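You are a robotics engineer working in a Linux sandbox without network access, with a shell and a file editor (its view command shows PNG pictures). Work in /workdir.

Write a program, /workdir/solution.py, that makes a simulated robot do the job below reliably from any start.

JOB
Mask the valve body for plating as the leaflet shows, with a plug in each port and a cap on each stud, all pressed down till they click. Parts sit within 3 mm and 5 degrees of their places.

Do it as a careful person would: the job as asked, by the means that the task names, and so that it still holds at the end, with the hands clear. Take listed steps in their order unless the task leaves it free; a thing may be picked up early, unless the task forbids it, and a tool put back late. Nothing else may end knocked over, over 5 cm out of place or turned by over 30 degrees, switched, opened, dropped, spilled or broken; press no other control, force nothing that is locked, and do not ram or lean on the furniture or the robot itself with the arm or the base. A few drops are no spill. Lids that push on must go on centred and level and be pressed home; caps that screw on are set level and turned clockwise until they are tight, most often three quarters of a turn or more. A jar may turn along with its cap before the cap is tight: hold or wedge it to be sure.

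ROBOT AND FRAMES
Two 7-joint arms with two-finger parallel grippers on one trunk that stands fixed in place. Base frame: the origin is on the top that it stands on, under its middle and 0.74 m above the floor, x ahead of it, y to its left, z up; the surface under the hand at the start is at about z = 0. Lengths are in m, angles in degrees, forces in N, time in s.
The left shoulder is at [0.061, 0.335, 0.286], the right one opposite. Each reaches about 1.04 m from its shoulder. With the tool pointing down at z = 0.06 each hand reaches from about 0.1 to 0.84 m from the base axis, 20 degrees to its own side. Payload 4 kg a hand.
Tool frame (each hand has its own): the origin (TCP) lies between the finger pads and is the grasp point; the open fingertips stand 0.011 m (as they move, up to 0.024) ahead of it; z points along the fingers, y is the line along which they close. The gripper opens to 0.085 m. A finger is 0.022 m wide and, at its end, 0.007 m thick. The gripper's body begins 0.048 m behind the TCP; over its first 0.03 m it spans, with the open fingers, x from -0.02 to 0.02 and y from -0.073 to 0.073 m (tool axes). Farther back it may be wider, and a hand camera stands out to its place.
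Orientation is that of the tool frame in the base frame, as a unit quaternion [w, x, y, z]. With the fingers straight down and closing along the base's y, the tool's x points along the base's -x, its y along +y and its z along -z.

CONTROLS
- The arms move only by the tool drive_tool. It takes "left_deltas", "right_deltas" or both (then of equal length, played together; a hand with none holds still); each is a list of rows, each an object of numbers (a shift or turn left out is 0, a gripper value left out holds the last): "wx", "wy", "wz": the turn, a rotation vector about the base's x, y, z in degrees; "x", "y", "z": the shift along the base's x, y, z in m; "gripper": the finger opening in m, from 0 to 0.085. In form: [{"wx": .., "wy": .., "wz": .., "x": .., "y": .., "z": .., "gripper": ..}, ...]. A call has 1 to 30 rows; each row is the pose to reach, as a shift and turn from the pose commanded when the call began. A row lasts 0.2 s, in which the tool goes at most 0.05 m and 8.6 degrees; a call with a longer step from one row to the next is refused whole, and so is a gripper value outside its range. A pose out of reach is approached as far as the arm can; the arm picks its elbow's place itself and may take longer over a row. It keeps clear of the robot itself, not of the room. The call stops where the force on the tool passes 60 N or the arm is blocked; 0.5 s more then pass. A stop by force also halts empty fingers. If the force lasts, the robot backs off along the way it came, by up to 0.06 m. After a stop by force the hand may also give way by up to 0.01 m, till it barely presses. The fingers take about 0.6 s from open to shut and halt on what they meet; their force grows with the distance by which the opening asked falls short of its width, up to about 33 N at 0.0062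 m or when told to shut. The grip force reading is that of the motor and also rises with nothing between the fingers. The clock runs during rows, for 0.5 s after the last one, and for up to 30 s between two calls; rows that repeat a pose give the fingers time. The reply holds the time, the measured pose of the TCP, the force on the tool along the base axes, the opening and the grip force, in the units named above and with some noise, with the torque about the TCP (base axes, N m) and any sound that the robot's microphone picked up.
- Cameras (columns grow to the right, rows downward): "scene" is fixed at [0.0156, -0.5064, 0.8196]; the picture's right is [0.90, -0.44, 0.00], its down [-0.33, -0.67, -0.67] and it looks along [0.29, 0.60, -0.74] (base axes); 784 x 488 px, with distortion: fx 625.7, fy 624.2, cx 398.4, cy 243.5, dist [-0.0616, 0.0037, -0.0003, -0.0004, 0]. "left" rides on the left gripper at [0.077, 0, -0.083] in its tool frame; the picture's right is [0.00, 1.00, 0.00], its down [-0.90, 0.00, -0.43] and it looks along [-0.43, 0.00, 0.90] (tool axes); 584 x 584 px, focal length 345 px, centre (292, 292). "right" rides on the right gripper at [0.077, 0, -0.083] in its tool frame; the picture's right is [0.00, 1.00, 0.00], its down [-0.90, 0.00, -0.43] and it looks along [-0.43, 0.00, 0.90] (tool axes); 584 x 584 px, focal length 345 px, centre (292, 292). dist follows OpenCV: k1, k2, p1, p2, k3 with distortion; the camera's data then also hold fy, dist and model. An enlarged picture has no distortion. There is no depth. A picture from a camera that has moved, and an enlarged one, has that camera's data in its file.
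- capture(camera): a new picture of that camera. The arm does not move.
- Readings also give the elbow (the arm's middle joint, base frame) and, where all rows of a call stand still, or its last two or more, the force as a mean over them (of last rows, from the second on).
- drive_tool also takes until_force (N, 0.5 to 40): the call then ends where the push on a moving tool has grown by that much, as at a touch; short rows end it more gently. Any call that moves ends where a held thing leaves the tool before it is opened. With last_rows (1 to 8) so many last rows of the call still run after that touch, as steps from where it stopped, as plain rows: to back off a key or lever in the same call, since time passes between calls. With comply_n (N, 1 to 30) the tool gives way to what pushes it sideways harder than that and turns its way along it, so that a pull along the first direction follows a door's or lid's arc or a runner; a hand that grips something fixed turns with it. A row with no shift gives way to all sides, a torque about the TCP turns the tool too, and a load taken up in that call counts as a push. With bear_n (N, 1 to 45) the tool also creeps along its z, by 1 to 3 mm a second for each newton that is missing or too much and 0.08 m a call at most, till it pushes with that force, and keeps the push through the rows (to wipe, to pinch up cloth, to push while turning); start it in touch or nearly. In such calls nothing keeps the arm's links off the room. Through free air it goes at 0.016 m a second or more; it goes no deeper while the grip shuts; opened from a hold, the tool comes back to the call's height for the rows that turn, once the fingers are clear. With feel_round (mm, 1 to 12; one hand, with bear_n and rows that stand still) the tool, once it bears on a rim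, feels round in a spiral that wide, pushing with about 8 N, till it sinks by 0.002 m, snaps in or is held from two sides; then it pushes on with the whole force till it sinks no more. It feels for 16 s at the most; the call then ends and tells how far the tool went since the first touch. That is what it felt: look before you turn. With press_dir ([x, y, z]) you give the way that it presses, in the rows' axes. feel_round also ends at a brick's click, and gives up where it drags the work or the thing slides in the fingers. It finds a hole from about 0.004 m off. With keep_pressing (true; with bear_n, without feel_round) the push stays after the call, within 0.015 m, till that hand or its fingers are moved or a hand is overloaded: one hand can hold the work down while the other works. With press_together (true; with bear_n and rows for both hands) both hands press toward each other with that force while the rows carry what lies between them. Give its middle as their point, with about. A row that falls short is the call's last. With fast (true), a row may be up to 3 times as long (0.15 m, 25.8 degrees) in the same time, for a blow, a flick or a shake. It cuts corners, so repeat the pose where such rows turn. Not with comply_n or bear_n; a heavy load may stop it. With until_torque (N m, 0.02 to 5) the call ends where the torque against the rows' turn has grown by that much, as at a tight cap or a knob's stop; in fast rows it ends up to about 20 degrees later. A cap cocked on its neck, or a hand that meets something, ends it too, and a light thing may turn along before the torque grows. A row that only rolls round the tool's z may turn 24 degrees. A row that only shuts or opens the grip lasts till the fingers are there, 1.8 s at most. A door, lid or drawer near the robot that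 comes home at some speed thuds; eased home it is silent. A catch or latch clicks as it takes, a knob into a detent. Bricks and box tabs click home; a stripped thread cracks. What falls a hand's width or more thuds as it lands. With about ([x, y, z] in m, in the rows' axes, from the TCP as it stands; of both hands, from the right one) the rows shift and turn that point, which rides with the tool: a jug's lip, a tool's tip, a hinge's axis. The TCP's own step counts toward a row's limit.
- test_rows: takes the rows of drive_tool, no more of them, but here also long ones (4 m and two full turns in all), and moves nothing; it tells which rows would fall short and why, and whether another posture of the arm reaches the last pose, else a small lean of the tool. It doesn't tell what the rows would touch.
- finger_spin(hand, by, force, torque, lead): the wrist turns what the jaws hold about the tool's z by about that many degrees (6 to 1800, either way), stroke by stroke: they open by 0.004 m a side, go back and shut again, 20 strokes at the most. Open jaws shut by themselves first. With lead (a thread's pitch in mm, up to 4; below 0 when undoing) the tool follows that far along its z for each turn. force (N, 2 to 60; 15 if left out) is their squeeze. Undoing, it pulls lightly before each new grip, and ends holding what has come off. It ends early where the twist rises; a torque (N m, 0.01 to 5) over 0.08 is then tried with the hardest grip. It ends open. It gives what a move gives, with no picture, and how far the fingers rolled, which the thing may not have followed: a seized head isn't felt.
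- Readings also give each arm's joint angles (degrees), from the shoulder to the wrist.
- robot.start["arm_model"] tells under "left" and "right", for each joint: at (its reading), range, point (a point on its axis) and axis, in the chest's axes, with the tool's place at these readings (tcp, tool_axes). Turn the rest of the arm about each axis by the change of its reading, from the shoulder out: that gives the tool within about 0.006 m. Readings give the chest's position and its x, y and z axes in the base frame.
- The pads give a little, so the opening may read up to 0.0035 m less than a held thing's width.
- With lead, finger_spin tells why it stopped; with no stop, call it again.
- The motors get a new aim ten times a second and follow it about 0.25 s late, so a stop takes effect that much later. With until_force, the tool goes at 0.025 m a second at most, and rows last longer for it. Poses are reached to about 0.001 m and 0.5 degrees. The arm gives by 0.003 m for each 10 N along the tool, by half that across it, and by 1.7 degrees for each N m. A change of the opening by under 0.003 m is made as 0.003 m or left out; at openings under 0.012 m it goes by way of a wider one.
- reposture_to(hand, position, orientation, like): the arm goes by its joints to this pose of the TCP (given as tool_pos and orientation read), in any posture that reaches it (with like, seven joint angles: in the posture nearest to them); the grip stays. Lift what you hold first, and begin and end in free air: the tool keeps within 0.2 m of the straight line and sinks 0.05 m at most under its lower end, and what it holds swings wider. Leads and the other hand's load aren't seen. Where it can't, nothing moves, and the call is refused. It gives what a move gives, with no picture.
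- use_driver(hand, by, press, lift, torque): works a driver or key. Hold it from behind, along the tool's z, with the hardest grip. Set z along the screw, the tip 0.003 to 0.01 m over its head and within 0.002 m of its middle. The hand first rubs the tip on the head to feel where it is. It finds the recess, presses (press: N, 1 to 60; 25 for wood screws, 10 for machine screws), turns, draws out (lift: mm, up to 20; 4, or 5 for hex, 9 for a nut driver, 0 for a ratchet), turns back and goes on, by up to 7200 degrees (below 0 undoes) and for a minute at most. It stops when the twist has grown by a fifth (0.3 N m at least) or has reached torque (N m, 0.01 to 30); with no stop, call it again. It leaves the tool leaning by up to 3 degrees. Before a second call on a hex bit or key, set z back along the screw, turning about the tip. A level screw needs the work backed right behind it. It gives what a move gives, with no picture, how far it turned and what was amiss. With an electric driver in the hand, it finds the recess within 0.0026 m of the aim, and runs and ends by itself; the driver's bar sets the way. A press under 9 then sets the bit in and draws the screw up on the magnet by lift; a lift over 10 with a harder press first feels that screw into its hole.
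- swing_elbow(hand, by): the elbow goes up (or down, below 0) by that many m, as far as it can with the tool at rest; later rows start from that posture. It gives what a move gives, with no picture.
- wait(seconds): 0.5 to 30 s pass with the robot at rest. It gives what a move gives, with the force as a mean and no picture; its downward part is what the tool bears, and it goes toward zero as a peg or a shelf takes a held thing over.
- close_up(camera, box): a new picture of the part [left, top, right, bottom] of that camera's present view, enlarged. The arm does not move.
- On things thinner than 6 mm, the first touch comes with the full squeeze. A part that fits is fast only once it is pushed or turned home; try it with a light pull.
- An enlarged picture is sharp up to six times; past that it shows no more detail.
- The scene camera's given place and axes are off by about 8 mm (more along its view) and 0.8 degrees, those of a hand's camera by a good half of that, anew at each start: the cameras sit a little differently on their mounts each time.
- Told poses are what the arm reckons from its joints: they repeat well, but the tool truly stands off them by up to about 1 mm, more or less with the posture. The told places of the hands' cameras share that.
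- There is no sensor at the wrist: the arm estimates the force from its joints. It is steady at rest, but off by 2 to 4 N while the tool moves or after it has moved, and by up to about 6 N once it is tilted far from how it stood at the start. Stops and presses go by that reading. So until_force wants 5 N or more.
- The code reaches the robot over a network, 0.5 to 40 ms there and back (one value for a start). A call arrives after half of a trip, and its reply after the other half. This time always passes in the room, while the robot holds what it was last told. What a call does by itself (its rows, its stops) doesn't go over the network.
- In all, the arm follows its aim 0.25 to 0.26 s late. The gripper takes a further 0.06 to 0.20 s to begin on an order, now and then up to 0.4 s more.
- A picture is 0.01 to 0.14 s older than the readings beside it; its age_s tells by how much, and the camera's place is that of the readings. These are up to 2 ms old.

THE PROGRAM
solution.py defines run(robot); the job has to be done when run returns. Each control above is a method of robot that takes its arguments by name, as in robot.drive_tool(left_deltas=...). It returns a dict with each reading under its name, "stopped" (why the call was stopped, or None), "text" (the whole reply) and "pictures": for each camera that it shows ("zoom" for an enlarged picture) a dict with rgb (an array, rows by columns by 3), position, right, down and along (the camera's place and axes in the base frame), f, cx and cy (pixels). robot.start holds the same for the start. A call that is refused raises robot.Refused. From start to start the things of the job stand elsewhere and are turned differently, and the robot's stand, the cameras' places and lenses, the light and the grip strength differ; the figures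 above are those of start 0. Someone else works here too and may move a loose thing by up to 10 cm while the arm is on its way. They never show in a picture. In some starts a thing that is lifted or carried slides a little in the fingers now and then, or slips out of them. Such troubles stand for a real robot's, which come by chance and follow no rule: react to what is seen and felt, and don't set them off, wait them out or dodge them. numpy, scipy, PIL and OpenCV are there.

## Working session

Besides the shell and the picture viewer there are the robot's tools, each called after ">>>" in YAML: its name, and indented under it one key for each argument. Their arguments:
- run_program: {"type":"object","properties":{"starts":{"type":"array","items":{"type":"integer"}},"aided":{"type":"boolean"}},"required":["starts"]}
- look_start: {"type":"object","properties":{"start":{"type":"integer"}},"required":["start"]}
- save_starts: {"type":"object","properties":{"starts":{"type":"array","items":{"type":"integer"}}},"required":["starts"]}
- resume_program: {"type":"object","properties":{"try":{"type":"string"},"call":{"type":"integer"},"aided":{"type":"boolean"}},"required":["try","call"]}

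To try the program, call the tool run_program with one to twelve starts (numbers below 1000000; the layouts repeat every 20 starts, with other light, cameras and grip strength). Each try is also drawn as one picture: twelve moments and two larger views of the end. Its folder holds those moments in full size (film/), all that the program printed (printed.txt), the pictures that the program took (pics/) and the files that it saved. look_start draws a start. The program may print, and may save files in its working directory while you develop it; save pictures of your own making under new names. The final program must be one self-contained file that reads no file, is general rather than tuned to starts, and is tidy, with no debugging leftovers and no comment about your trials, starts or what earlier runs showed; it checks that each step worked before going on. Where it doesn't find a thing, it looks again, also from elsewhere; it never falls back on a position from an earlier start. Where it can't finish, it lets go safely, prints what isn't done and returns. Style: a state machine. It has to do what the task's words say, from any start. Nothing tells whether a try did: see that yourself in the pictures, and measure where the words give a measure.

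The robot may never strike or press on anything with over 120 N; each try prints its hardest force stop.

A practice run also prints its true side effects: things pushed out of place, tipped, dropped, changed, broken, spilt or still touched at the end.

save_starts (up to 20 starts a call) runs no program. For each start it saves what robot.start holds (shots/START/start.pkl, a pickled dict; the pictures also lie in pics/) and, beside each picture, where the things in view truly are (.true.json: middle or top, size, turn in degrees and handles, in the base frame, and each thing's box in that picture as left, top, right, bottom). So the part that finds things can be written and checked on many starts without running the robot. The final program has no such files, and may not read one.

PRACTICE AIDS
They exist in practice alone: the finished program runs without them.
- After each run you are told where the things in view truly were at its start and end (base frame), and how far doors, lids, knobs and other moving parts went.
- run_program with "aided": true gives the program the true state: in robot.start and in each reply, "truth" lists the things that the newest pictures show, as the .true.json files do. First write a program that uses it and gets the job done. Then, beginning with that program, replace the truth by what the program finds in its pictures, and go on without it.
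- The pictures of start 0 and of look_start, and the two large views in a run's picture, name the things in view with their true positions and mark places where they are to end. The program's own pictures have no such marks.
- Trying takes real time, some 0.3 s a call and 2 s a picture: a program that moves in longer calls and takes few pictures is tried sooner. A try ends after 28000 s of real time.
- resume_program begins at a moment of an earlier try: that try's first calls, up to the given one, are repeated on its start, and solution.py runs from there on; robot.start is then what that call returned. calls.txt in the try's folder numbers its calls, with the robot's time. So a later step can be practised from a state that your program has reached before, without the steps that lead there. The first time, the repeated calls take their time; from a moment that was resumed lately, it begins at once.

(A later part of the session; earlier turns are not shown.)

```bash
cd /workdir && cat dev/src/a_base.py dev/src/b_vision.py
```

```text
"""Masks the valve body: large plugs, small plugs, then caps, as the leaflet lists them.

The parts lie on their sides. One hand picks a part up by its front end and offers it to the
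other, which takes it from behind, along its axis, and presses it straight down till it clicks.
Both hand cameras are first calibrated on the valve body's ports. Lengths are in m, angles in
degrees, forces in N.
"""
from dataclasses import dataclass, replace
from enum import Enum, auto
from functools import lru_cache
from itertools import product

import cv2
import numpy as np
from scipy.ndimage import gaussian_filter1d, map_coordinates
from scipy.optimize import least_squares
from scipy.spatial import cKDTree
from scipy.spatial.transform import Rotation

MM = 0.001
UP = np.array([0.0, 0.0, 1.0])
DOWN = np.diag([-1.0, 1.0, -1.0])


# ---------------------------------------------------------------- geometry

def unit(vector):
    vector = np.asarray(vector, float)
    return vector / np.linalg.norm(vector)


def turn(rotation_vector):
    return Rotation.from_rotvec(rotation_vector, degrees=True).as_matrix()


def frame(z, x):
    """Axes with this z, and x as near to the given one as may be."""
    z = unit(z)
    x = unit(np.asarray(x, float) - z * np.dot(x, z))
    return np.c_[x, np.cross(z, x), z]


def frame_round(z):
    return frame(z, np.eye(3)[np.argmin(np.abs(z))])


def heading(angle):
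    return np.array([np.cos(np.radians(angle)), np.sin(np.radians(angle)), 0.0])


def bearing(vector):
    return np.degrees(np.arctan2(vector[1], vector[0]))


def angle_between(a, b):
    return np.degrees(np.arccos(np.clip(unit(a) @ unit(b), -1, 1)))


def nearest_turn(angle, to):
    return to + (angle - to + 180) % 360 - 180


def apart(a, b):
    """The distance between two points as seen from above."""
    return np.linalg.norm(a[:2] - b[:2])


def circle(count):
    angles = np.linspace(0, 2 * np.pi, count, endpoint=False)
    return np.c_[np.cos(angles), np.sin(angles), np.zeros(count)]


def soften(errors, scale):
    """Residuals whose squares add up to a Cauchy loss, so that outliers hardly count."""
    return np.sign(errors) * np.sqrt(np.log1p((errors / scale) ** 2))


@dataclass
class Pose:
    at: np.ndarray
    axes: np.ndarray

    def outward(self, points):
        return self.at + np.asarray(points) @ self.axes.T

    def inward(self, points):
        return (np.asarray(points) - self.at) @ self.axes

    def __matmul__(self, other):
        return Pose(self.outward(other.at), self.axes @ other.axes)

    def inverse(self):
        return Pose(-self.at @ self.axes, self.axes.T)

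    def shifted(self, shift):
        return Pose(self.at + shift, self.axes)

    def backed(self, distance):
        return self.shifted(-distance * self.axes[:, 2])

    def raised(self, height):
        return self.shifted(height * UP)

    def is_near(self, other, distance, angle):
        return (np.linalg.norm(self.at - other.at) < distance
                and np.trace(self.axes.T @ other.axes) > 1 + 2 * np.cos(np.radians(angle)))


def flat_pose(x, y, yaw, z=0.0):
    return Pose(np.array([x, y, z]), turn(yaw * UP))


@dataclass
class Solid:
    """A box with three half sizes, or a cylinder along z with its radius and half length."""
    pose: Pose
    half: np.ndarray

    def distance(self, points):
        local = np.abs(self.pose.inward(points))
        if len(self.half) == 2:
            local = np.stack([np.hypot(local[..., 0], local[..., 1]), local[..., 2]], axis=-1)
        excess = local - self.half
        return np.linalg.norm(np.maximum(excess, 0), axis=-1) + np.minimum(excess.max(axis=-1), 0)

    def surface(self, spacing):
        if len(self.half) == 2:
            rings = product(np.linspace(-1, 1, int(2 * self.half[1] / spacing) + 2), circle(16))
            return self.pose.outward([self.half[1] * along * UP + self.half[0] * out for along, out in rings])
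        grid = np.array(list(product(*[np.linspace(-1, 1, int(2 * half / spacing) + 2) for half in self.half])))
        return self.pose.outward(grid[np.abs(grid).max(axis=1) == 1] * self.half)

    def moved(self, by):
        return Solid(by @ self.pose, self.half)


def box(one_corner, other_corner):
    corners = np.array([one_corner, other_corner], float)
    return Solid(Pose(corners.mean(axis=0), np.eye(3)), np.ptp(corners, axis=0) / 2)


def rod(start, end, radius):
    start, end = np.asarray(start, float), np.asarray(end, float)
    return Solid(Pose((start + end) / 2, frame_round(end - start)), np.array([radius, np.linalg.norm(end - start) / 2]))


# ---------------------------------------------------------------- the gripper

PAD_HALF_WIDTH, PAD_THICKNESS, FULL_OPENING = 11 * MM, 7.5 * MM, 85 * MM


def tip_ahead(width):
    """How far the fingertips stand ahead of the TCP at this opening."""
    return np.sqrt(0.0575 ** 2 - (width / 2 - 0.0057) ** 2) - 0.033


def finger_solids(width, side):
    """The pad, its carrier and the links of one finger, in the tool frame."""
    root = np.array([0, side * width / 2, tip_ahead(width)])
    return [box(root + np.array([-x, side * inner, -front]) * MM, root + np.array([x, side * outer, -back]) * MM)
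            for x, inner, outer, front, back in [(11, 0, 7.5, 0, 37.5), (7.5, 7.5, 14, 6, 37.5),
                                                 (14, 4, 22, 34, 44), (19.5, 6, 31, 44, 64)]]


# The knuckles, the boxes on either side of the palm (one holds the camera) and the wrist.
HAND_SOLIDS = [box((-0.02, -0.07, -0.048), (0.02, 0.07, -0.1)), box((-0.06, -0.02, -0.083), (0, 0.02, -0.135)),
               box((0, -0.025, -0.068), (0.1, 0.025, -0.12)), box((0, -0.045, -0.12), (0.08, 0.045, -0.17)),
               rod((0, 0, -0.075), (0, 0, -0.15), 0.04), rod((0, 0, -0.15), (0, 0, -0.36), 0.048)]


@lru_cache(maxsize=None)
def gripper_points(millimetres):
    """Points on the gripper at this opening, and the margin that each of them should keep."""
    groups = [(solid.surface(15 * MM), 10 * MM) for solid in HAND_SOLIDS]
    for side in (-1, 1):
        solids = finger_solids(millimetres * MM, side)
        groups += [(solid.surface(4 * MM), 1.5 * MM) for solid in solids[:2]]
        groups += [(solid.surface(7 * MM), 3 * MM) for solid in solids[2:]]
    return (np.vstack([points for points, _ in groups]),
            np.concatenate([np.full(len(points), margin) for points, margin in groups]))


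def clearance(tool, width, solids):
    """By how much the gripper keeps more than its margins from the solids."""
    points, margins = gripper_points(round(width / MM))
    points = tool.outward(points)
    return min((solid.distance(points) - margins).min() for solid in solids)


# ---------------------------------------------------------------- the things of the job

class Kind:
    """A turned part. Its z axis runs from the front end, which goes in first, to the back.

    All is given in mm from the front end. pieces: its convex stretches, as (place, radius);
    waists: where it may be pinched, the best first; rest: the height of the front end and the
    slope of the axis when it lies on its side; back_grip: where the pressing fingers end; sunk: how
    far it ends under the valve's top; stroke: how far it goes in; force: what presses it home.
    """

    def __init__(self, name, colour, pieces, waists, rest, back_grip, sunk, stroke, force):
        self.name, self.colour, self.force = name, colour, force
        self.profile = [np.array(piece) * MM for piece in pieces]
        self.pieces = [np.vstack([radius * circle(32) + along * UP for along, radius in piece])
                       for piece in self.profile]
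        self.length, self.radius = np.vstack(self.profile).max(axis=0)
        self.back_width = 2 * self.profile[-1][:, 1].max()
        self.waists = [(along * MM, 2 * np.interp(along * MM, *np.vstack(self.profile).T)) for along in waists]
        self.rest_height, self.rest_slope = rest[0] * MM, rest[1]
        self.back_grip, self.sunk, self.stroke = back_grip * MM, sunk * MM, stroke * MM


HANDLE = [(17, 5.85), (40, 5.85), (41, 5.0)]
LARGE_PLUG = Kind("large plug", "red", [[(0, 6.1), (7, 7.7), (14, 7.7)], [(14, 11.5), (17, 11.5)], HANDLE],
                  waists=(15.5, 33, 7), rest=(15.1, -13.3), back_grip=23, sunk=14, stroke=14, force=32)
SMALL_PLUG = Kind("small plug", "blue", [[(0, 3.6), (7, 5.2), (14, 5.2)], [(14, 9.0), (17, 9.0)], HANDLE],
                  waists=(15.5, 33, 7), rest=(11.2, -7.5), back_grip=23, sunk=14, stroke=14, force=32)
CAP = Kind("cap", "yellow", [[(0, 8.5), (27, 8.5), (28, 7.6)]],
           waists=(5, 14, 23), rest=(8.5, 0), back_grip=15, sunk=0, stroke=22, force=20)
KINDS = (LARGE_PLUG, SMALL_PLUG, CAP)

VALVE_HALF = np.array([75, 42]) * MM
VALVE_TOP, STUD_RADIUS = 42 * MM, 5 * MM
PORT_RADIUS = {LARGE_PLUG: 8 * MM, SMALL_PLUG: 5.5 * MM}
PORT_CHAMFER = 1 * MM
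SITES = [(kind, np.array([x, y, 0]) * MM) for kind, x, y in [
    (LARGE_PLUG, 18, 21), (LARGE_PLUG, -18, -21), (SMALL_PLUG, -54, 21), (SMALL_PLUG, 18, -21),
    (CAP, -54, -21), (CAP, 54, 21), (CAP, 54, -21)]]


@dataclass
class Part:
    """match tells how well it fitted the pictures; squash is what a grip leaves of its width along y."""
    kind: Kind
    pose: Pose
    match: float = 0.0
    squash: float = 1.0

    @property
    def axis(self):
        return self.pose.axes[:, 2]

    @property
    def middle(self):
        return self.pose.outward(self.kind.length / 2 * UP)

    @property
    def pieces(self):
        return [self.pose.outward(piece * [1, self.squash, 1]) for piece in self.kind.pieces]

    @property
    def lowest(self):
        return np.vstack(self.pieces)[:, 2].min()

    @property
    def solids(self):
        return [rod(piece[0, 0] * UP, piece[-1, 0] * UP, piece[:, 1].max()).moved(self.pose)
                for piece in self.kind.profile]

    def moved(self, by):
        return replace(self, pose=by @ self.pose)

    def shifted(self, shift):
        return replace(self, pose=self.pose.shifted(shift))

    def turned_round(self):
        return replace(self, pose=Pose(self.pose.outward(self.kind.length * UP), self.pose.axes @ DOWN))

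    def squashed(self, direction, squash):
        axes = frame(self.axis, np.cross(direction, self.axis))
        return replace(self, pose=Pose(self.pose.at, axes), squash=min(squash, 1.0))


def lying_part(kind, middle, direction, floor):
    slope = np.radians(kind.rest_slope)
    axis = heading(direction) * np.cos(slope) + UP * np.sin(slope)
    front = np.r_[(middle - axis * kind.length / 2)[:2], floor + kind.rest_height]
    return Part(kind, Pose(front, frame_round(axis)))


def standing_part(kind, middle, floor):
    return Part(kind, Pose(np.r_[middle[:2], floor], np.eye(3)))


def seated_part(valve, site):
    kind, place = SITES[site]
    return Part(kind, Pose(valve.outward(place) - kind.sunk * UP, np.eye(3)))


# ---------------------------------------------------------------- pictures

CAMERA_MOUNT = Pose(np.array([0.077, 0.0, -0.083]), frame([-0.429, 0, 0.9033], [0, 1, 0]))
PICTURE_SIZE, FOCAL_LENGTH = 584, 345.2
# Hue range, least saturation, and a mix of red, green and blue that is zero on greys.
COLOURS = {"red": (-20, 14, 0.42, (1, -1.5, 0.5)), "blue": (205, 240, 0.42, (-0.5, -0.5, 1)),
           "yellow": (39, 62, 0.55, (-0.3, 1, -0.7)), "wood": (16, 39, 0.26, (1, 0, -1))}


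class Camera:
    """What is known of a hand camera: its colour cast, and how it truly sits on its mount."""

    def __init__(self):
        self.white = None
        self.offset = Pose(np.zeros(3), np.eye(3))


class View:
    """A picture with the camera's place. The camera's axes are right, down and along."""

    def __init__(self, picture, camera, tcp):
        self.camera = camera
        self.told = Pose(tcp, frame(picture["along"], picture["right"]) @ CAMERA_MOUNT.axes.T) @ CAMERA_MOUNT
        self.focal, self.centre = picture["f"], np.array([picture["cx"], picture["cy"]])
        rgb = picture["rgb"].astype(np.float32)
        if camera.white is None:
            camera.white = np.median(rgb[60:350, 60:520], axis=(0, 1))
        self.rgb = cv2.GaussianBlur(rgb / camera.white, (0, 0), 0.7)
        self.hsv = cv2.cvtColor(self.rgb, cv2.COLOR_RGB2HSV)
        self.brightness = np.log(self.rgb.mean(axis=2) + 0.08)
        self.hidden = np.pad(np.zeros((PICTURE_SIZE - 6,) * 2, np.uint8), 3, constant_values=1)

    @property
    def eye(self):
        return self.told @ self.camera.offset

    def project(self, points):
        local = self.eye.inward(points)
        return self.centre + self.focal * local[..., :2] / np.maximum(local[..., 2:], 1e-3)

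    def on_level(self, pixels, height, eye=None):
        """Where the rays through these pixels meet a level plane."""
        eye = eye or self.eye
        flat = (np.asarray(pixels, float) - self.centre) / self.focal
        rays = np.concatenate([flat, np.ones_like(flat[..., :1])], axis=-1) @ eye.axes.T
        return eye.at + rays * (height - eye.at[2]) / np.minimum(rays[..., 2:], -1e-3)

    def pixel_size(self, point):
        return self.eye.inward(point)[2] / self.focal

    def silhouette(self, pieces):
        canvas = np.zeros_like(self.hidden)
        for piece in pieces:
            corners = self.project(piece[self.eye.inward(piece)[:, 2] > 0.02]) - 0.5
            if len(corners):
                cv2.fillConvexPoly(canvas, cv2.convexHull(np.int32(corners * 16)), 1, shift=4)
        return canvas

    def hide_fingers(self, tool, width):
        """Marks where fingers cover or mirror what they hold; one that stands behind it does neither."""
        for side in (-1, 1):
            if side * tool.inward(self.eye.at)[1] > -0.03:
                solids = [Solid(tool @ solid.pose, solid.half + 1.2 * MM) for solid in finger_solids(width, side)]
                self.hidden |= self.silhouette([solid.surface(1.0) for solid in solids])

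    def clear_at(self, pixels):
        pixels = np.clip(pixels, 0, PICTURE_SIZE - 1).astype(int)
        return self.hidden[pixels[..., 1], pixels[..., 0]] == 0

    def shows(self, points):
        return self.clear_at(self.project(points))

    def mask(self, colour):
        low, high, least, _ = COLOURS[colour]
        hue, saturation, value = cv2.split(self.hsv)
        found = ((hue - low) % 360 < high - low) & (saturation > least) & (saturation * value > 0.07)
        return cv2.morphologyEx(found.astype(np.uint8), cv2.MORPH_OPEN, np.ones((3, 3), np.uint8))

    def sharpened(self, border, colour):
        """Moves a border's points to where the colour falls off fastest; shadows' soft borders drop out."""
        smooth = gaussian_filter1d(border, 2.0, axis=0, mode="wrap")
        tangent = np.roll(smooth, -1, axis=0) - np.roll(smooth, 1, axis=0)
        normal = tangent[:, ::-1] * [-1, 1] / (np.linalg.norm(tangent, axis=1)[:, None] + 1e-9)
        steps = np.linspace(-3.5, 3.5, 29)
        chroma = sample(self.rgb @ np.float32(COLOURS[colour][3]), smooth[:, None] + steps[:, None] * normal[:, None])
        points = smooth + normal * peak_place(-np.gradient(chroma, axis=1), steps)[:, None]
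        return points[self.clear_at(points) & (chroma[:, -1] < 0.5 * chroma.max(axis=1))]

    def outline(self, colour, near, reach):
        """The edge points of this colour's patches that come within reach of a point."""
        pixel, radius = self.project(near), reach / self.pixel_size(near)
        points = np.vstack([np.zeros((0, 2))] + [
            self.sharpened(border, colour) for border in borders(self.mask(colour))
            if np.linalg.norm(border - pixel, axis=1).min() < radius])
        return points[np.linalg.norm(points - pixel, axis=1) < radius]

    def gaps(self, pixels, pieces):
        """How many pixels each point lies outside the silhouette of these convex pieces."""
        gaps = []
        for piece in pieces:
            corners = self.project(piece)
            hull = corners[cv2.convexHull(corners.astype(np.float32), returnPoints=False)[:, 0]]
            normals = (np.roll(hull, -1, axis=0) - hull)[:, ::-1] * [1, -1]
            normals /= np.linalg.norm(normals, axis=1)[:, None] + 1e-12
            gaps.append((pixels @ normals.T - (hull * normals).sum(axis=1)).max(axis=1))
        return np.min(gaps, axis=0)

    def match(self, pixels, pieces, tolerance):
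        """The share of the pieces' silhouette along which edge points were found."""
        border = np.vstack([np.zeros((0, 2))] + borders(self.silhouette(pieces)))
        if not len(border) or not len(pixels):
            return 0.0
        distances, _ = cKDTree(pixels).query(border[self.clear_at(border)])
        found = np.sum(distances < 1.2 + tolerance / self.pixel_size(pieces[0][0]))
        return float(found / max(len(distances), 0.3 * len(border)))


def borders(mask):
    """The outer borders of a mask's patches, as pixel coordinates."""
    found, _ = cv2.findContours(mask, cv2.RETR_EXTERNAL, cv2.CHAIN_APPROX_NONE)
    return [border[:, 0] + 0.5 for border in found if len(border) >= 16]


def grown(mask, pixels):
    return cv2.dilate(mask, np.ones((2 * pixels + 1,) * 2, np.uint8))


def sample(image, pixels):
    return map_coordinates(image, [pixels[..., 1] - 0.5, pixels[..., 0] - 0.5], order=1, mode="nearest")


def peak_place(profiles, steps):
    """The middle of each row's highest peak."""
    highest = steps[profiles.argmax(axis=1)][:, None]
    weights = np.maximum(profiles - 0.6 * profiles.max(axis=1)[:, None], 0) + 1e-12
    weights *= np.abs(steps - highest) < 0.25 * np.ptp(steps)
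    return weights @ steps / weights.sum(axis=1)


def thinned(points, count):
    return points[::max(1, len(points) // count)]


# ---------------------------------------------------------------- finding parts

def fit_part(guess, views, bounds, reach=10 * MM):
    """Fits a part's silhouette to its colour's edges; bounds(part) gives further residuals."""
    kind = guess.kind
    edges = [view.outline(kind.colour, guess.middle, kind.length / 2 + reach) for view in views]
    if min(len(points) for points in edges) < 12:
        return replace(guess, match=0.0)
    used = [thinned(points, 110) for points in edges]
    half = Pose(kind.length / 2 * UP, np.eye(3))

    def placed(change):
        return replace(guess, pose=guess.pose @ half @ Pose(change[:3] * MM, turn([*change[3:], 0])) @ half.inverse())

    def residuals(change, scale):
        part = placed(change)
        pieces = part.pieces
        return np.concatenate([bounds(part)] + [
            soften(view.gaps(points, pieces) * view.pixel_size(part.middle), scale) * np.sqrt(60 / len(points))
            for view, points in zip(views, used)])

    change = np.zeros(5)
    for scale in (2 * MM, 0.3 * MM):
        change = least_squares(residuals, change, args=(scale,), method="lm", max_nfev=120, xtol=1e-4, ftol=1e-4).x
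    part = placed(change)
    return replace(part, match=np.mean([view.match(points, part.pieces, 0.4 * MM)
                                        for view, points in zip(views, edges)]))


def slope_of(part):
    return np.degrees(np.arcsin(part.axis[2]))


def as_high_as(expected, give=0.2 * MM):
    """Bounds for a part that may have turned and moved on what it rests on."""
    return lambda part: [(part.middle[2] - expected.middle[2]) / give, (slope_of(part) - slope_of(expected)) / 0.5]


def sloping_like(expected):
    """Loose bounds for a part at any height, which may also lean on something."""
    return lambda part: soften(np.array([slope_of(part) - slope_of(expected)]), 1.0)


def gripped_like(expected):
    """Bounds for a part between the pads: it may slide and swing, but hardly along its y."""
    def bounds(part):
        shift = (part.middle - expected.middle) @ expected.pose.axes
        swing = np.degrees(part.axis @ expected.pose.axes)[:2]
        return np.r_[shift / np.array([0.8, 0.6, 1.2]) / MM, swing / [2.0, 0.5]]
    return bounds


def likeliest_lying(kind, views, spot):
    """The lying part near a spot whose shape from above best covers its colour in all views."""
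    corner, masks, best = spot[:2] - 30 * MM, [np.float32(view.mask(kind.colour)) for view in views], (-1.0, None)
    for floor in np.arange(0, 0.05, 0.007):
        coloured = np.mean([level_map(view, mask, floor + 9 * MM, corner - 25 * MM, (111, 111))[0]
                            for view, mask in zip(views, masks)], axis=0)
        for direction in range(0, 360, 15):
            stamp = np.zeros((55, 55), np.uint8)
            for piece in lying_part(kind, np.zeros(3), direction, 0).pieces:
                cv2.fillConvexPoly(stamp, cv2.convexHull(np.int32((piece[:, 1::-1] / MM + 27) * 16)), 1, shift=4)
            ring = grown(stamp, 2) - stamp
            scores = cv2.filter2D(coloured, -1, stamp / stamp.sum() - 0.4 * ring / ring.sum())[25:-25, 25:-25]
            cell = np.unravel_index(scores.argmax(), scores.shape)
            if scores[cell] > best[0]:
                best = scores[cell], lying_part(kind, np.r_[corner + np.array(cell) * MM, 0], direction, floor)
    return best[1]


def find_part(kind, views, spot):
    """The part near a spot, from two views: lying either way round, or standing on either end."""
    lying = likeliest_lying(kind, views, spot)
    standing = standing_part(kind, lying.middle, lying.lowest)
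    guesses = [lying, lying_part(kind, lying.middle, bearing(-lying.axis), lying.lowest),
               standing, standing.turned_round()]
    part = max((fit_part(guess, views, sloping_like(guess)) for guess in guesses), key=lambda fit: fit.match)
    return part.shifted(-part.lowest * UP) if part.lowest < 4 * MM else part


def shows_closed_end(view, cap):
    """Whether the end that should be the cap's open one is plain to see, and has no bore."""
    if angle_between(view.eye.at - cap.pose.at, -cap.axis) > 78:
        return False
    bore, rim = (view.project(cap.pose.outward(radius * MM * circle(24))) for radius in (3, 7))
    return (sample(view.mask(CAP.colour), bore).mean() > 0.7
            and np.median(sample(view.brightness, bore)) > np.median(sample(view.brightness, rim)) - 0.12)


def patches(view, mask, height):
    """Each patch of a mask as a box of this height on the table, its x along its longer side."""
    found = []
    for border in borders(mask):
        middle, sides, angle = cv2.minAreaRect(np.float32(view.on_level(border, 12 * MM)[:, :2] / MM))
        pose = flat_pose(*np.array(middle) * MM, angle + 90 * (sides[0] < sides[1]), height / 2)
        found.append(Solid(pose, np.array([max(sides) * MM, min(sides) * MM, height]) / 2))
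    return found


# ---------------------------------------------------------------- finding the valve body

def level_map(view, image, height, corner, shape):
    """The image as it would lie on a level plane, at a pixel a millimetre, x down the rows."""
    grid = np.moveaxis(np.indices(shape), 0, -1) * MM + corner
    points = np.dstack([grid, np.full(shape, height)])
    return sample(image, view.project(points)), view.shows(points)


def disc_mean(image, outer, inner=-1.0):
    radii = np.linalg.norm(np.indices((41, 41)) - 20, axis=0)
    kernel = np.float32((radii <= outer) & (radii > inner))
    return cv2.filter2D(image, -1, kernel / kernel.sum())


def search_valve(view):
    """The valve body's rough pose from the pattern of its ports, open or plugged, or None."""
    corner, shape = np.array([0.0, -0.48]), (500, 960)
    brightness, shown = level_map(view, view.brightness, VALVE_TOP, corner, shape)
    saturation, _ = level_map(view, view.hsv[..., 1], VALVE_TOP, corner, shape)
    scores = {}
    for kind, bore in PORT_RADIUS.items():
        bore, flange = bore / MM, kind.radius / MM
        contrast = disc_mean(brightness, bore + 5, bore + 2) - disc_mean(brightness, bore - 1)
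        is_open = np.tanh(contrast / 0.5) * (disc_mean(saturation, bore + 6, bore + 2) < 0.22)
        coloured, _ = level_map(view, np.float32(view.mask(kind.colour)), VALVE_TOP, corner, shape)
        plugged = disc_mean(coloured, flange) - disc_mean(coloured, flange + 5, flange + 1)
        scores[kind] = np.pad(np.sqrt(np.maximum(np.maximum(is_open, plugged), 0)) * shown, 60)
    best = (0.45, None)
    for yaw in range(0, 360, 2):
        total = np.ones(shape, np.float32)
        for kind, place in SITES[:4]:
            row, column = np.rint(60 + (turn(yaw * UP) @ place)[:2] / MM).astype(int)
            total *= scores[kind][row:row + shape[0], column:column + shape[1]]
        cell = np.unravel_index(total.argmax(), shape)
        if total[cell] > best[0]:
            best = total[cell], flat_pose(*(corner + np.array(cell) * MM), yaw, VALVE_TOP)
    return best[1]


def port_edge(view, valve, site, reach):
    """The pixels at which a port's dark bore ends, looked for within reach of where it should."""
    kind, place = SITES[site]
    steps = np.linspace(-reach, reach, 41)
    middle, spokes = valve.outward(place) - PORT_CHAMFER * UP, circle(36)
    points = middle + spokes[:, None] * (PORT_RADIUS[kind] + steps[:, None])
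    rise = np.gradient(sample(view.brightness, view.project(points)), steps / MM, axis=1)
    edge = middle + spokes * (PORT_RADIUS[kind] + peak_place(rise, steps))[:, None]
    return view.project(edge[(rise.max(axis=1) > 0.08) & view.shows(edge)])


def port_errors(view, valve, site, pixels, eye=None):
    kind, place = SITES[site]
    points = view.on_level(pixels, valve.at[2] - PORT_CHAMFER, eye)
    return np.linalg.norm((points - valve.outward(place))[:, :2], axis=1) - PORT_RADIUS[kind]


def fit_valve(view, guess, filled):
    """Refines the valve body's pose on its open ports and seated plugs; also tells each one's match."""
    valve = guess

    def errors(pose, site, pixels):
        if site not in filled:
            return port_errors(view, pose, site, pixels)
        plug = seated_part(pose, site)
        pieces = [plug.pose.outward(piece) for piece in plug.kind.pieces[1:]]
        return view.gaps(pixels, pieces) * view.pixel_size(pose.at)

    def edge(site, reach):
        if site not in filled:
            return port_edge(view, valve, site, reach)
        pixels = view.outline(SITES[site][0].colour, seated_part(valve, site).middle + 6 * MM * UP, 24 * MM)
        return thinned(pixels[np.abs(errors(valve, site, pixels)) < 2 * reach], 40)

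    for reach in (3.5 * MM, 2 * MM, 1.5 * MM):
        edges = [edge(site, reach) for site in range(4)]
        if sum(len(pixels) for pixels in edges) < 20:
            return guess, np.zeros(4)

        def residuals(change):
            pose = valve @ flat_pose(change[0] * MM, change[1] * MM, change[2])
            return soften(np.concatenate([errors(pose, *item) for item in enumerate(edges)]), reach / 6)

        x, y, yaw = least_squares(residuals, np.zeros(3), method="lm", xtol=1e-4, ftol=1e-4).x
        valve = valve @ flat_pose(x * MM, y * MM, yaw)
    return valve, np.array([np.sum(np.abs(errors(valve, site, pixels)) < 0.7 * MM) / max(len(pixels), 36)
                            for site, pixels in enumerate(edges)])


def covered(view, valve, site):
    """The share of a seated part's silhouette that has the part's colour."""
    part = seated_part(valve, site)
    pieces = [np.maximum(piece, [-np.inf, -np.inf, valve.at[2]]) for piece in part.pieces]
    inside = (view.silhouette(pieces) > 0) & (view.hidden == 0)
    return view.mask(part.kind.colour)[inside].mean() if inside.any() else None


def calibrate(camera, sightings):
    """Finds the camera's offset that makes its views of the open ports agree.

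    sightings holds each view with the valve body's pose as seen in it. Returns the valve body's
    pose and the largest typical error of a view.
    """
    start = sightings[-1][1]
    edges = [[port_edge(view, valve, site, 2 * MM) for site in range(4)] for view, valve in sightings]

    def unpack(values):
        return (Pose(values[:3] * MM, turn(values[3:6])),
                start @ flat_pose(values[6] * MM, values[7] * MM, values[8], values[9] * MM))

    def errors(values):
        offset, valve = unpack(values)
        return [np.concatenate([port_errors(view, valve, site, pixels, view.told @ offset)
                                for site, pixels in enumerate(ports)])
                for (view, _), ports in zip(sightings, edges)]

    def residuals(values, scale):
        expected = np.r_[values[:3] / 5, values[3:6] / 0.5, values[9] / 0.7]
        return np.r_[0.3 * soften(np.concatenate(errors(values)), scale), expected]

    values = np.zeros(10)
    for scale in (4 * MM, 1 * MM, 0.3 * MM):
        values = least_squares(residuals, values, args=(scale,), method="lm").x
    camera.offset, valve = unpack(values)
    return valve, max(np.median(np.abs(each)) for each in errors(values))
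```

```bash
cd /workdir && cat dev/src/c_room.py dev/src/d_hands.py dev/src/e_plan.py
```

```text
# ---------------------------------------------------------------- the room

# The mast's foot, bracket, plate and pole, and the columns of the arms.
ROBOT_SOLIDS = [rod((0, 0, 0), (0, 0, 0.045), 0.049), box((-0.04, -0.032, 0), (0.04, 0.032, 0.09)),
                box((-0.1, -0.028, 0.085), (0.076, 0.028, 0.112)), rod((-0.022, 0, 0.085), (-0.2, 0, 0.7), 0.02),
                rod((0.06, 0.33, 0), (0.06, 0.33, 0.75), 0.05), rod((0.06, -0.33, 0), (0.06, -0.33, 0.75), 0.05)]
TABLE_MIDDLE = np.array([0.27, 0.0, 0.0])
LEAFLET_WIDTH, LEAFLET_LEAN = 0.42, 28
BOARD_HEIGHT, TRAY_HEIGHT, TRAY_LEAST_WIDTH = 24 * MM, 38 * MM, 80 * MM
PEG_PITCH, PEG_RADIUS = 44 * MM, 4.5 * MM


def leaflet_solid(foot, right, left):
    """A slab that leans back from its foot, with these ends."""
    return box((0, right, 0), (0.2, left, 0.31)).moved(foot @ Pose(np.zeros(3), turn([0, LEAFLET_LEAN, 0])))


def find_leaflet(views):
    """The leaflet from its foot, the nearest long and crisp step from the table up to white, or None."""
    corner, shape, window = np.array([0.3, -0.48]), (300, 960), int(LEAFLET_WIDTH / MM)
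    steps = np.zeros(shape, np.float32)
    for view in views:
        brightness, shown = level_map(view, view.brightness, 0.0, corner, shape)
        saturation, _ = level_map(view, view.hsv[..., 1], 0.0, corner, shape)
        plain = 1 - grown(np.uint8((saturation > 0.25) | ~shown), 4)
        rise = gaussian_filter1d(brightness, 1.5, axis=0, order=1)
        crisp = np.minimum(rise, rise - gaussian_filter1d(rise, 5, axis=0))
        steps = np.maximum(steps, np.clip(crisp / 0.015 - 0.5, 0, 1) * plain)
    best = (0.0, None)
    for slope in np.linspace(-0.35, 0.35, 141):
        shear = np.float32([[1, 0, 0], [slope, 1, -slope * shape[1] / 2]])
        straight = cv2.warpAffine(steps, shear, shape[::-1], flags=cv2.INTER_LINEAR | cv2.WARP_INVERSE_MAP)
        for row, scores in enumerate(cv2.blur(straight, (window, 1), borderType=cv2.BORDER_CONSTANT)):
            merit = scores.max() + 1 - row / shape[0]
            if scores.max() > 0.35 and merit > best[0]:
                middles = corner[1] + np.flatnonzero(scores > scores.max() - 0.02) * MM
                foot = flat_pose(corner[0] + row * MM, 0, -np.degrees(np.arctan(slope)))
                best = merit, leaflet_solid(foot, middles[0] - LEAFLET_WIDTH / 2, middles[-1] + LEAFLET_WIDTH / 2)
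    return best[1]


class Room:
    """What is known of the leaflet and the valve body, and which of its sites are masked."""

    def __init__(self):
        self.leaflet, self.valve, self.filled = None, None, set()

    def seated_parts(self):
        return [seated_part(self.valve, site) for site in self.filled]

    def backdrop(self):
        """The leaflet, and a wall a little behind its foot for what stands to either side of it."""
        if self.leaflet is None:
            return []
        return [self.leaflet, Solid(self.leaflet.pose.shifted([0.06, 0, 0]), self.leaflet.half + [0, 0.6, 0])]

    def solids(self):
        solids = ROBOT_SOLIDS + self.backdrop()
        if self.valve is not None:
            studs = [rod(place, place + CAP.stroke * UP, STUD_RADIUS) for kind, place in SITES if kind is CAP]
            solids += [solid.moved(self.valve) for solid in [box((*-VALVE_HALF, -VALVE_TOP), (*VALVE_HALF, 0))] + studs]
            solids += [solid for part in self.seated_parts() for solid in part.solids]
        return solids

    def hide_backdrop(self, view):
        view.hidden |= view.silhouette([solid.surface(0.05) for solid in self.backdrop()])

    def spot_valve(self, view):
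        """Follows the valve body if a view shows it elsewhere; tells whether it shows it at all."""
        seen = search_valve(view)
        if seen is not None and (self.valve is None or not seen.is_near(self.valve, 3 * MM, 4)):
            self.valve = seen
        return seen is not None

    def measure_valve(self, view, filled):
        """Takes the valve body's exact pose from a near view; tells whether three ports fitted."""
        valve, matches = fit_valve(view, self.valve, filled)
        if np.sum(matches > 0.45) >= 3:
            self.valve = valve
        return np.sum(matches > 0.45) >= 3

    def loose_patches(self, view, colour, height, *parts):
        """The patches of a colour in a view from above, but for the seated parts and the given ones."""
        known = view.silhouette([piece for part in [*self.seated_parts(), *parts] for piece in part.pieces])
        return patches(view, view.mask(colour) * (grown(known, 3) + view.hidden == 0), height)

    def spots(self, view, kind):
        """Where a view from above shows something that may be a loose part of this kind."""
        trays = [board for board in self.loose_patches(view, "wood", TRAY_HEIGHT)
                 if 2 * board.half[1] > TRAY_LEAST_WIDTH]
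        return [patch.pose.at for patch in self.loose_patches(view, kind.colour, 2 * kind.rest_height)
                if 7 * MM < patch.half[0] < 48 * MM and 4 * MM < patch.half[1] < 28 * MM
                and all(tray.distance(patch.pose.at) > 0 for tray in trays)]

    def boards(self, view, part):
        """The wooden things in a view from above; one that the part lies on is as high as it shows."""
        solids = []
        for board in self.loose_patches(view, "wood", BOARD_HEIGHT, part):
            (length, width, _), base, height = board.half, board.pose.raised(-BOARD_HEIGHT / 2), BOARD_HEIGHT
            if 2 * width > TRAY_LEAST_WIDTH:
                height = TRAY_HEIGHT
            elif 4 * MM < part.lowest < BOARD_HEIGHT and board.distance(part.middle * [1, 1, 0]) < 6 * MM:
                height = part.lowest
                solids += [rod((x, 0, 0), (x, 0, BOARD_HEIGHT), PEG_RADIUS).moved(base)
                           for x in (-PEG_PITCH, 0, PEG_PITCH)]
            solids.append(box((-length, -width, 0), (length, width, height)).moved(base))
        return solids

    def other_parts(self, view, part):
        return [patch for kind in KINDS for patch in self.loose_patches(view, kind.colour, 2 * kind.radius, part)]


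# ---------------------------------------------------------------- the arms

SIDES = {"left": 1, "right": -1}
SHOULDER = np.array([0.06, 0.33, 0.286])
UPPER_ARM, FOREARM, WRIST_LENGTH = 0.42, 0.315, 0.309
JOINT_LIMITS = np.array([172, 124, 172, 144, 172, 115, 170])


class Setback(Exception):
    """A step didn't work out."""


def oriented(yaw, lean=(0, 0, 0)):
    """The axes of a tool that points down, is turned by yaw and then leaned by a rotation vector."""
    return turn(lean) @ turn(yaw * UP) @ DOWN


def looking_from(eye, yaw, tilt):
    """The tool pose that puts the camera there, with the fingers tilted toward the camera's side."""
    axes = turn(yaw * UP) @ oriented(0, [0, tilt, 0])
    return Pose(eye - axes @ CAMERA_MOUNT.at, axes)


def yaw_and_lean(axes):
    hinge = np.cross(-UP, axes[:, 2])
    lean = hinge * angle_between(-UP, axes[:, 2]) / max(np.linalg.norm(hinge), 1e-9)
    return bearing((turn(-lean) @ axes @ DOWN)[:, 0]), lean


class Hand:
    """One arm with its gripper and camera. Both hands share the newest readings.

    barred holds poses that the hand has failed to reach or to grasp from, so as to try others.
    """

    def __init__(self, robot, name, readings):
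        self.robot, self.name, self.side, self.readings = robot, name, SIDES[name], readings
        self.camera = Camera()
        self.other = None
        self.barred = []
        self.heard_click = False

    def read(self, key):
        return self.readings[f"{self.name}_{key}"]

    @property
    def pose(self):
        w, x, y, z = self.read("orientation")
        return Pose(np.array(self.read("tool_pos")), Rotation.from_quat([x, y, z, w]).as_matrix())

    @property
    def width(self):
        return self.read("gripper_width")

    @property
    def holds(self):
        return self.width > 5 * MM and self.read("grasp_force") > 8

    def joints(self, pose):
        """The joint angles that reach a pose with the elbow up."""
        mirror = np.diag([1, self.side, 1])
        wrist = mirror @ pose.backed(WRIST_LENGTH).at - SHOULDER
        bend = np.arccos(np.clip((wrist @ wrist - UPPER_ARM ** 2 - FOREARM ** 2) / (2 * UPPER_ARM * FOREARM), -1, 1))
        lift = np.degrees(np.arctan2(np.hypot(*wrist[:2]), wrist[2])
                          - np.arctan2(FOREARM * np.sin(bend), UPPER_ARM + FOREARM * np.cos(bend)))
        forearm = turn(bearing(wrist) * UP) @ turn([0, lift + np.degrees(bend), 0])
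        tool = forearm.T @ mirror @ pose.axes @ mirror @ turn(180 * UP)
        roll = (bearing(tool[:, 2]) + 90) % 180 - 90
        tool = turn(-roll * UP) @ tool
        pitch = np.degrees(np.arctan2(tool[0, 2], tool[2, 2]))
        return np.array([-bearing(wrist), lift, 0, np.degrees(bend), roll, pitch, bearing(tool[1, 1::-1])])

    def can_reach(self, *poses):
        for pose in poses:
            joints = self.joints(pose)
            if (np.any(np.abs(joints) > JOINT_LIMITS) or joints[3] < 15
                    or any(pose.is_near(barred, 6 * MM, 8) for barred in self.barred)):
                return False
        return True

    def easy_yaw(self, pose):
        """The yaw at which the last joint is in the middle of its range."""
        return bearing(pose.backed(WRIST_LENGTH).at - SHOULDER * [1, self.side, 1]) + 180 * self.side

    def path(self, ways, step, angle_step):
        """Poses in short steps through the ways, turning so that the last joint keeps in range."""
        at, (yaw, lean) = self.pose.at, yaw_and_lean(self.pose.axes)
        yaw = nearest_turn(yaw, self.easy_yaw(self.pose) - self.side * self.read("joint angles")[6])
        poses = []
        for way in ways:
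            next_yaw, next_lean = yaw_and_lean(way.axes)
            next_yaw = nearest_turn(next_yaw, self.easy_yaw(way))
            swing = np.linalg.norm([*(next_lean - lean), next_yaw - yaw])
            count = int(max(np.linalg.norm(way.at - at) / step, swing / angle_step)) + 1
            poses += [Pose(at + (way.at - at) * share,
                           oriented(yaw + (next_yaw - yaw) * share, lean + (next_lean - lean) * share))
                      for share in np.arange(1, count + 1) / count]
            at, yaw, lean = way.at, next_yaw, next_lean
        return poses

    def deltas(self, poses, start, width=None):
        rows = [dict(zip(("x", "y", "z", "wx", "wy", "wz"), np.r_[
            pose.at - start.at, Rotation.from_matrix(pose.axes @ start.axes.T).as_rotvec(degrees=True)
        ].tolist())) for pose in poses]
        if width is not None:
            rows[0]["gripper"] = float(width)
        return {f"{self.name}_deltas": rows}

    def way_is_open(self, goal):
        """Whether the robot itself finds the straight way to a pose within reach."""
        reply = self.robot.test_rows(**self.deltas(self.path([goal], 0.05, 20), self.pose))
        return "every row is in reach" in reply["text"]

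    def drive(self, poses, start, width=None, **options):
        reply = self.robot.drive_tool(**self.deltas(poses, start, width), **options)
        self.readings.update(reply)
        self.heard_click |= any(line.startswith("heard") and ("snap" in line or "click" in line)
                                for line in reply["text"].splitlines())
        return reply

    def go(self, *ways, width=None):
        """Goes along straight lines through free air."""
        poses, start = self.path(ways, 0.04, 7) + [ways[-1]], self.pose
        for first in range(0, len(poses), 30):
            reply = self.drive(poses[first:first + 30], start, width)
            if reply["stopped"] or "out of reach" in reply["text"]:
                self.barred.append(ways[-1])
                raise Setback(f"the {self.name} hand didn't get through: {reply['stopped'] or 'out of reach'}")
            start = poses[first:first + 30][-1]

    def feel_toward(self, goal, step=5 * MM, force=10):
        """Goes slowly toward a pose and stops at a touch; tells whether it touched anything."""
        poses, start = self.path([goal], step, 2) + [goal], self.pose
        for first in range(0, len(poses), 30):
            if self.drive(poses[first:first + 30], start, until_force=force)["stopped"]:
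                return True
            start = poses[first:first + 30][-1]
        return False

    def close_in(self, goal):
        """Goes the last stretch along the fingers, slowly and exactly, with nothing to be touched."""
        for pose in (goal.backed(0.03), goal):
            self.feel_toward(pose)
            if not self.pose.is_near(pose, 2.5 * MM, 3):
                self.barred.append(goal)
                raise Setback(f"something is in the {self.name} hand's way")
            self.settle(pose)

    def travel(self, goal):
        """Goes through free air by the joints, in hops along the straight line, with the elbow up."""
        for pose in self.path([goal], 0.3, 120):
            orientation = np.roll(Rotation.from_matrix(pose.axes).as_quat(), 1)
            try:
                reply = self.robot.reposture_to(
                    hand=self.name, position=pose.at.tolist(), orientation=orientation.tolist(),
                    like=np.clip(self.joints(pose), -JOINT_LIMITS, JOINT_LIMITS).tolist())
            except self.robot.Refused as refusal:
                self.barred.append(goal)
                raise Setback(f"the {self.name} hand found no way: {refusal}") from None
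            self.readings.update(reply)
            if reply["stopped"]:
                raise Setback(f"the {self.name} hand was stopped: {reply['stopped']}")

    def settle(self, pose):
        """Takes out what a move has left of its error."""
        for _ in range(3):
            if not self.pose.is_near(pose, 0.3 * MM, 0.5):
                self.drive([pose] * 2, self.pose)

    def bear(self, force, **options):
        self.drive([self.pose] * 8, self.pose, bear_n=force, **options)

    def grip(self, width):
        self.drive([self.pose] * 2, self.pose, width)

    def look(self, at=None, reach=None):
        """A view; with a point, an enlarged one of what lies within reach of it."""
        if at is None:
            picture = self.robot.capture(camera=self.name)["pictures"][self.name]
        else:
            local = (self.pose @ CAMERA_MOUNT @ self.camera.offset).inward(at)
            half = int(np.clip(FOCAL_LENGTH * reach / local[2], 49, PICTURE_SIZE / 2))
            middle = np.clip(PICTURE_SIZE / 2 + FOCAL_LENGTH * local[:2] / local[2], half, PICTURE_SIZE - half)
            frame_box = [int(edge) for edge in (*(middle.round() - half), *(middle.round() + half))]
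            picture = self.robot.close_up(camera=self.name, box=frame_box)["pictures"]["zoom"]
        view = View(picture, self.camera, self.pose.at)
        for hand in (self, self.other):
            if np.linalg.norm(hand.pose.at - self.pose.at) < 0.2:
                view.hide_fingers(hand.pose, hand.width)
        return view


# ---------------------------------------------------------------- planning

APPROACH = 0.18
FLOOR_GAP, LEAST_BITE, FULL_BITE = 2.5 * MM, 3 * MM, 10 * MM
TAKE_GAP, RELEASE_GAP = 7 * MM, 4.5 * MM
DETOUR_COST = 8


def offer_pose(side):
    """Where a hand holds a part out to the other: from its own side, with the part's front end down."""
    lean = turn([0, 15, 0]) @ turn([25 * side, 0, 0])
    return Pose(np.array([0.3, 0.06 * side, 0.18]), lean @ frame([0, -side, 0], -UP))


def grip_from_behind(kind, spare=0.0):
    """A part as the pressing hand holds it, in that hand's frame."""
    return Part(kind, Pose((kind.back_grip + spare + tip_ahead(kind.back_width)) * UP, DOWN))


def take_pose(giver, held, width):
    """Where the other hand can take a held part from behind, in the giver's frame, or None."""
    if angle_between(held.axis, [-1, 0, 0]) > 30:
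        return None
    kind, solids = held.kind, HAND_SOLIDS + finger_solids(width, -1) + finger_solids(width, 1)
    for spare in np.arange(5) * MM:
        front = Pose(held.pose.at, frame(held.axis, [0, -giver.side, 0]))
        pose = front @ grip_from_behind(kind, spare).pose.inverse()
        if min(clearance(pose, kind.back_width + 2 * gap, solids) for gap in (0, TAKE_GAP)) > 0.5 * MM:
            return pose if giver.other.can_reach(offer_pose(giver.side) @ pose) else None
    return None


def seat_pose(hand, room, site, held):
    """The tool pose that seats a held part, with the camera over the ports if it can be, or None."""
    if angle_between(held.axis, -UP) > 20:
        return None
    front, solids = seated_part(room.valve, site).pose.at, room.solids()
    ports = room.valve.outward(np.mean([place for _, place in SITES[:4]], axis=0))
    for swing in sorted(range(-180, 180, 15), key=abs):
        pose = (Pose(front, frame(UP, heading(bearing(ports - front) + swing)))
                @ Pose(held.pose.at, frame(held.axis, [1, 0, 0])).inverse())
        if hand.can_reach(pose, pose.raised(0.14)) and all(
                clearance(pose.raised(height), held.kind.back_width + 2 * RELEASE_GAP, solids) > 0
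                for height in (0, 0.025, 0.05)):
            return pose
    return None


@dataclass
class Grasp:
    """width is that of the part between the pads, opening that of the fingers on their way to it."""
    tool: Pose
    width: float
    opening: float
    cost: float
    hand: Hand = None


def pinches(part):
    """The ways to pinch a part: the middle between the pads, the line they close along, width and cost."""
    if abs(part.axis[2]) > 0.8:
        lines = [heading(angle) for angle in range(0, 180, 30)]
    else:
        lines = [unit(np.cross(UP, part.axis))]
        for twist in (0, 14, -14):
            lengthwise = heading(bearing(part.axis) + twist)
            yield part.middle, lengthwise, np.ptp(np.vstack(part.pieces) @ lengthwise), 1.5 + abs(twist) / 4
    for (rank, (along, width)), line in product(enumerate(part.kind.waists), lines):
        yield part.pose.outward(along * UP), line, width, rank


def grasps(part):
    """Grasps from above, upright or leaning, that reach well past the part's axis but not the floor."""
    for (middle, line, width, cost), facing, pitch, roll, offset, (gap, gap_cost) in product(
            pinches(part), (1, -1), (0, 12, -12, 24, -24), (0, 12, -12), np.array([0, 4, -4, 7, -7]) * MM,
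            ((6 * MM, 0), (3.5 * MM, 1), (2 * MM, 2.5))):
        axes = frame(-UP, facing * np.cross(line, UP)) @ turn([roll, pitch, 0])
        droop = np.abs(axes[2, :2]) @ [PAD_HALF_WIDTH, width / 2 + gap + PAD_THICKNESS] + offset * axes[2, 0]
        bite = min(FULL_BITE, (middle[2] - part.lowest - FLOOR_GAP - droop) / -axes[2, 2])
        if bite >= LEAST_BITE:
            tool = Pose(middle - axes @ [offset, 0, tip_ahead(width) - bite], axes)
            yield Grasp(tool, width, width + 2 * gap,
                        cost + gap_cost + (abs(pitch) + abs(roll)) / 10 + abs(offset) / (20 * MM))


def best_grasp(part, hands, room, site, obstacles):
    """The roomiest plain grasp, or None. One after which the part must be put down again costs more."""
    pressers = [hand for hand in hands if seat_pose(hand, room, site, grip_from_behind(part.kind)) is not None]
    solids, best = room.solids() + obstacles, None
    for grasp in sorted(grasps(part), key=lambda each: each.cost):
        tool, held = grasp.tool, part.moved(grasp.tool.inverse())
        if best is not None and grasp.cost >= best.cost:
            break
        if clearance(tool, grasp.width + 5 * MM, part.solids) < 0:
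            continue
        slack = clearance(tool, grasp.opening, solids)
        if slack < 0 or clearance(tool, grasp.width, solids) < 0 or any(
                clearance(tool.backed(distance), grasp.opening, solids) < 0 for distance in (0.02, 0.05, 0.1)):
            continue
        for rank, hand in enumerate(hands):
            if hand.can_reach(tool, tool.backed(APPROACH)):
                direct = (hand in pressers and angle_between(held.axis, -UP) < 15
                          or hand.other in pressers and take_pose(hand, held, grasp.width) is not None)
                cost = grasp.cost + max(0, 3 - slack / MM) + 0.5 * rank + DETOUR_COST * (not direct)
                if best is None or cost < best.cost:
                    best = replace(grasp, cost=cost, hand=hand)
    return best


def resting_pose(hand, held, view, solids):
    """The tool pose that lays a held part on the roomiest piece of table in view, or None."""
    places = [TABLE_MIDDLE + [x, y, 10 * MM]
              for x, y in product(np.arange(-0.12, 0.13, 0.01), np.arange(-0.2, 0.21, 0.01))]
    places = np.array([place for place in places if view.shows(place + 0.04 * circle(8)).all()]).reshape(-1, 3)
    room_round = np.min([solid.distance(places) for solid in solids], axis=0)
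    merits = np.minimum(room_round, 0.06) - 0.05 * np.linalg.norm(places - TABLE_MIDDLE, axis=1)
    tilt = 45 if abs(held.axis[2]) > 0.7 else 0
    lowest_points = np.vstack(held.pieces + [gripper_points(round(hand.width / MM))[0]])
    for place, swing in product(places[np.argsort(-merits)[:60]], (0, 45, -45, 90, -90, 135, -135)):
        axes = turn((hand.easy_yaw(Pose(place, DOWN)) + swing) * UP) @ oriented(0, [0, -tilt, 0])
        pose = Pose(np.r_[(place - axes @ held.middle)[:2], 1.5 * MM - (lowest_points @ axes[2]).min()], axes)
        if hand.can_reach(pose, pose.raised(APPROACH)) and all(
                clearance(pose.raised(height), hand.width + 2 * TAKE_GAP, solids) > 5 * MM for height in (0, 0.05, 0.1)):
            return pose
    return None
```

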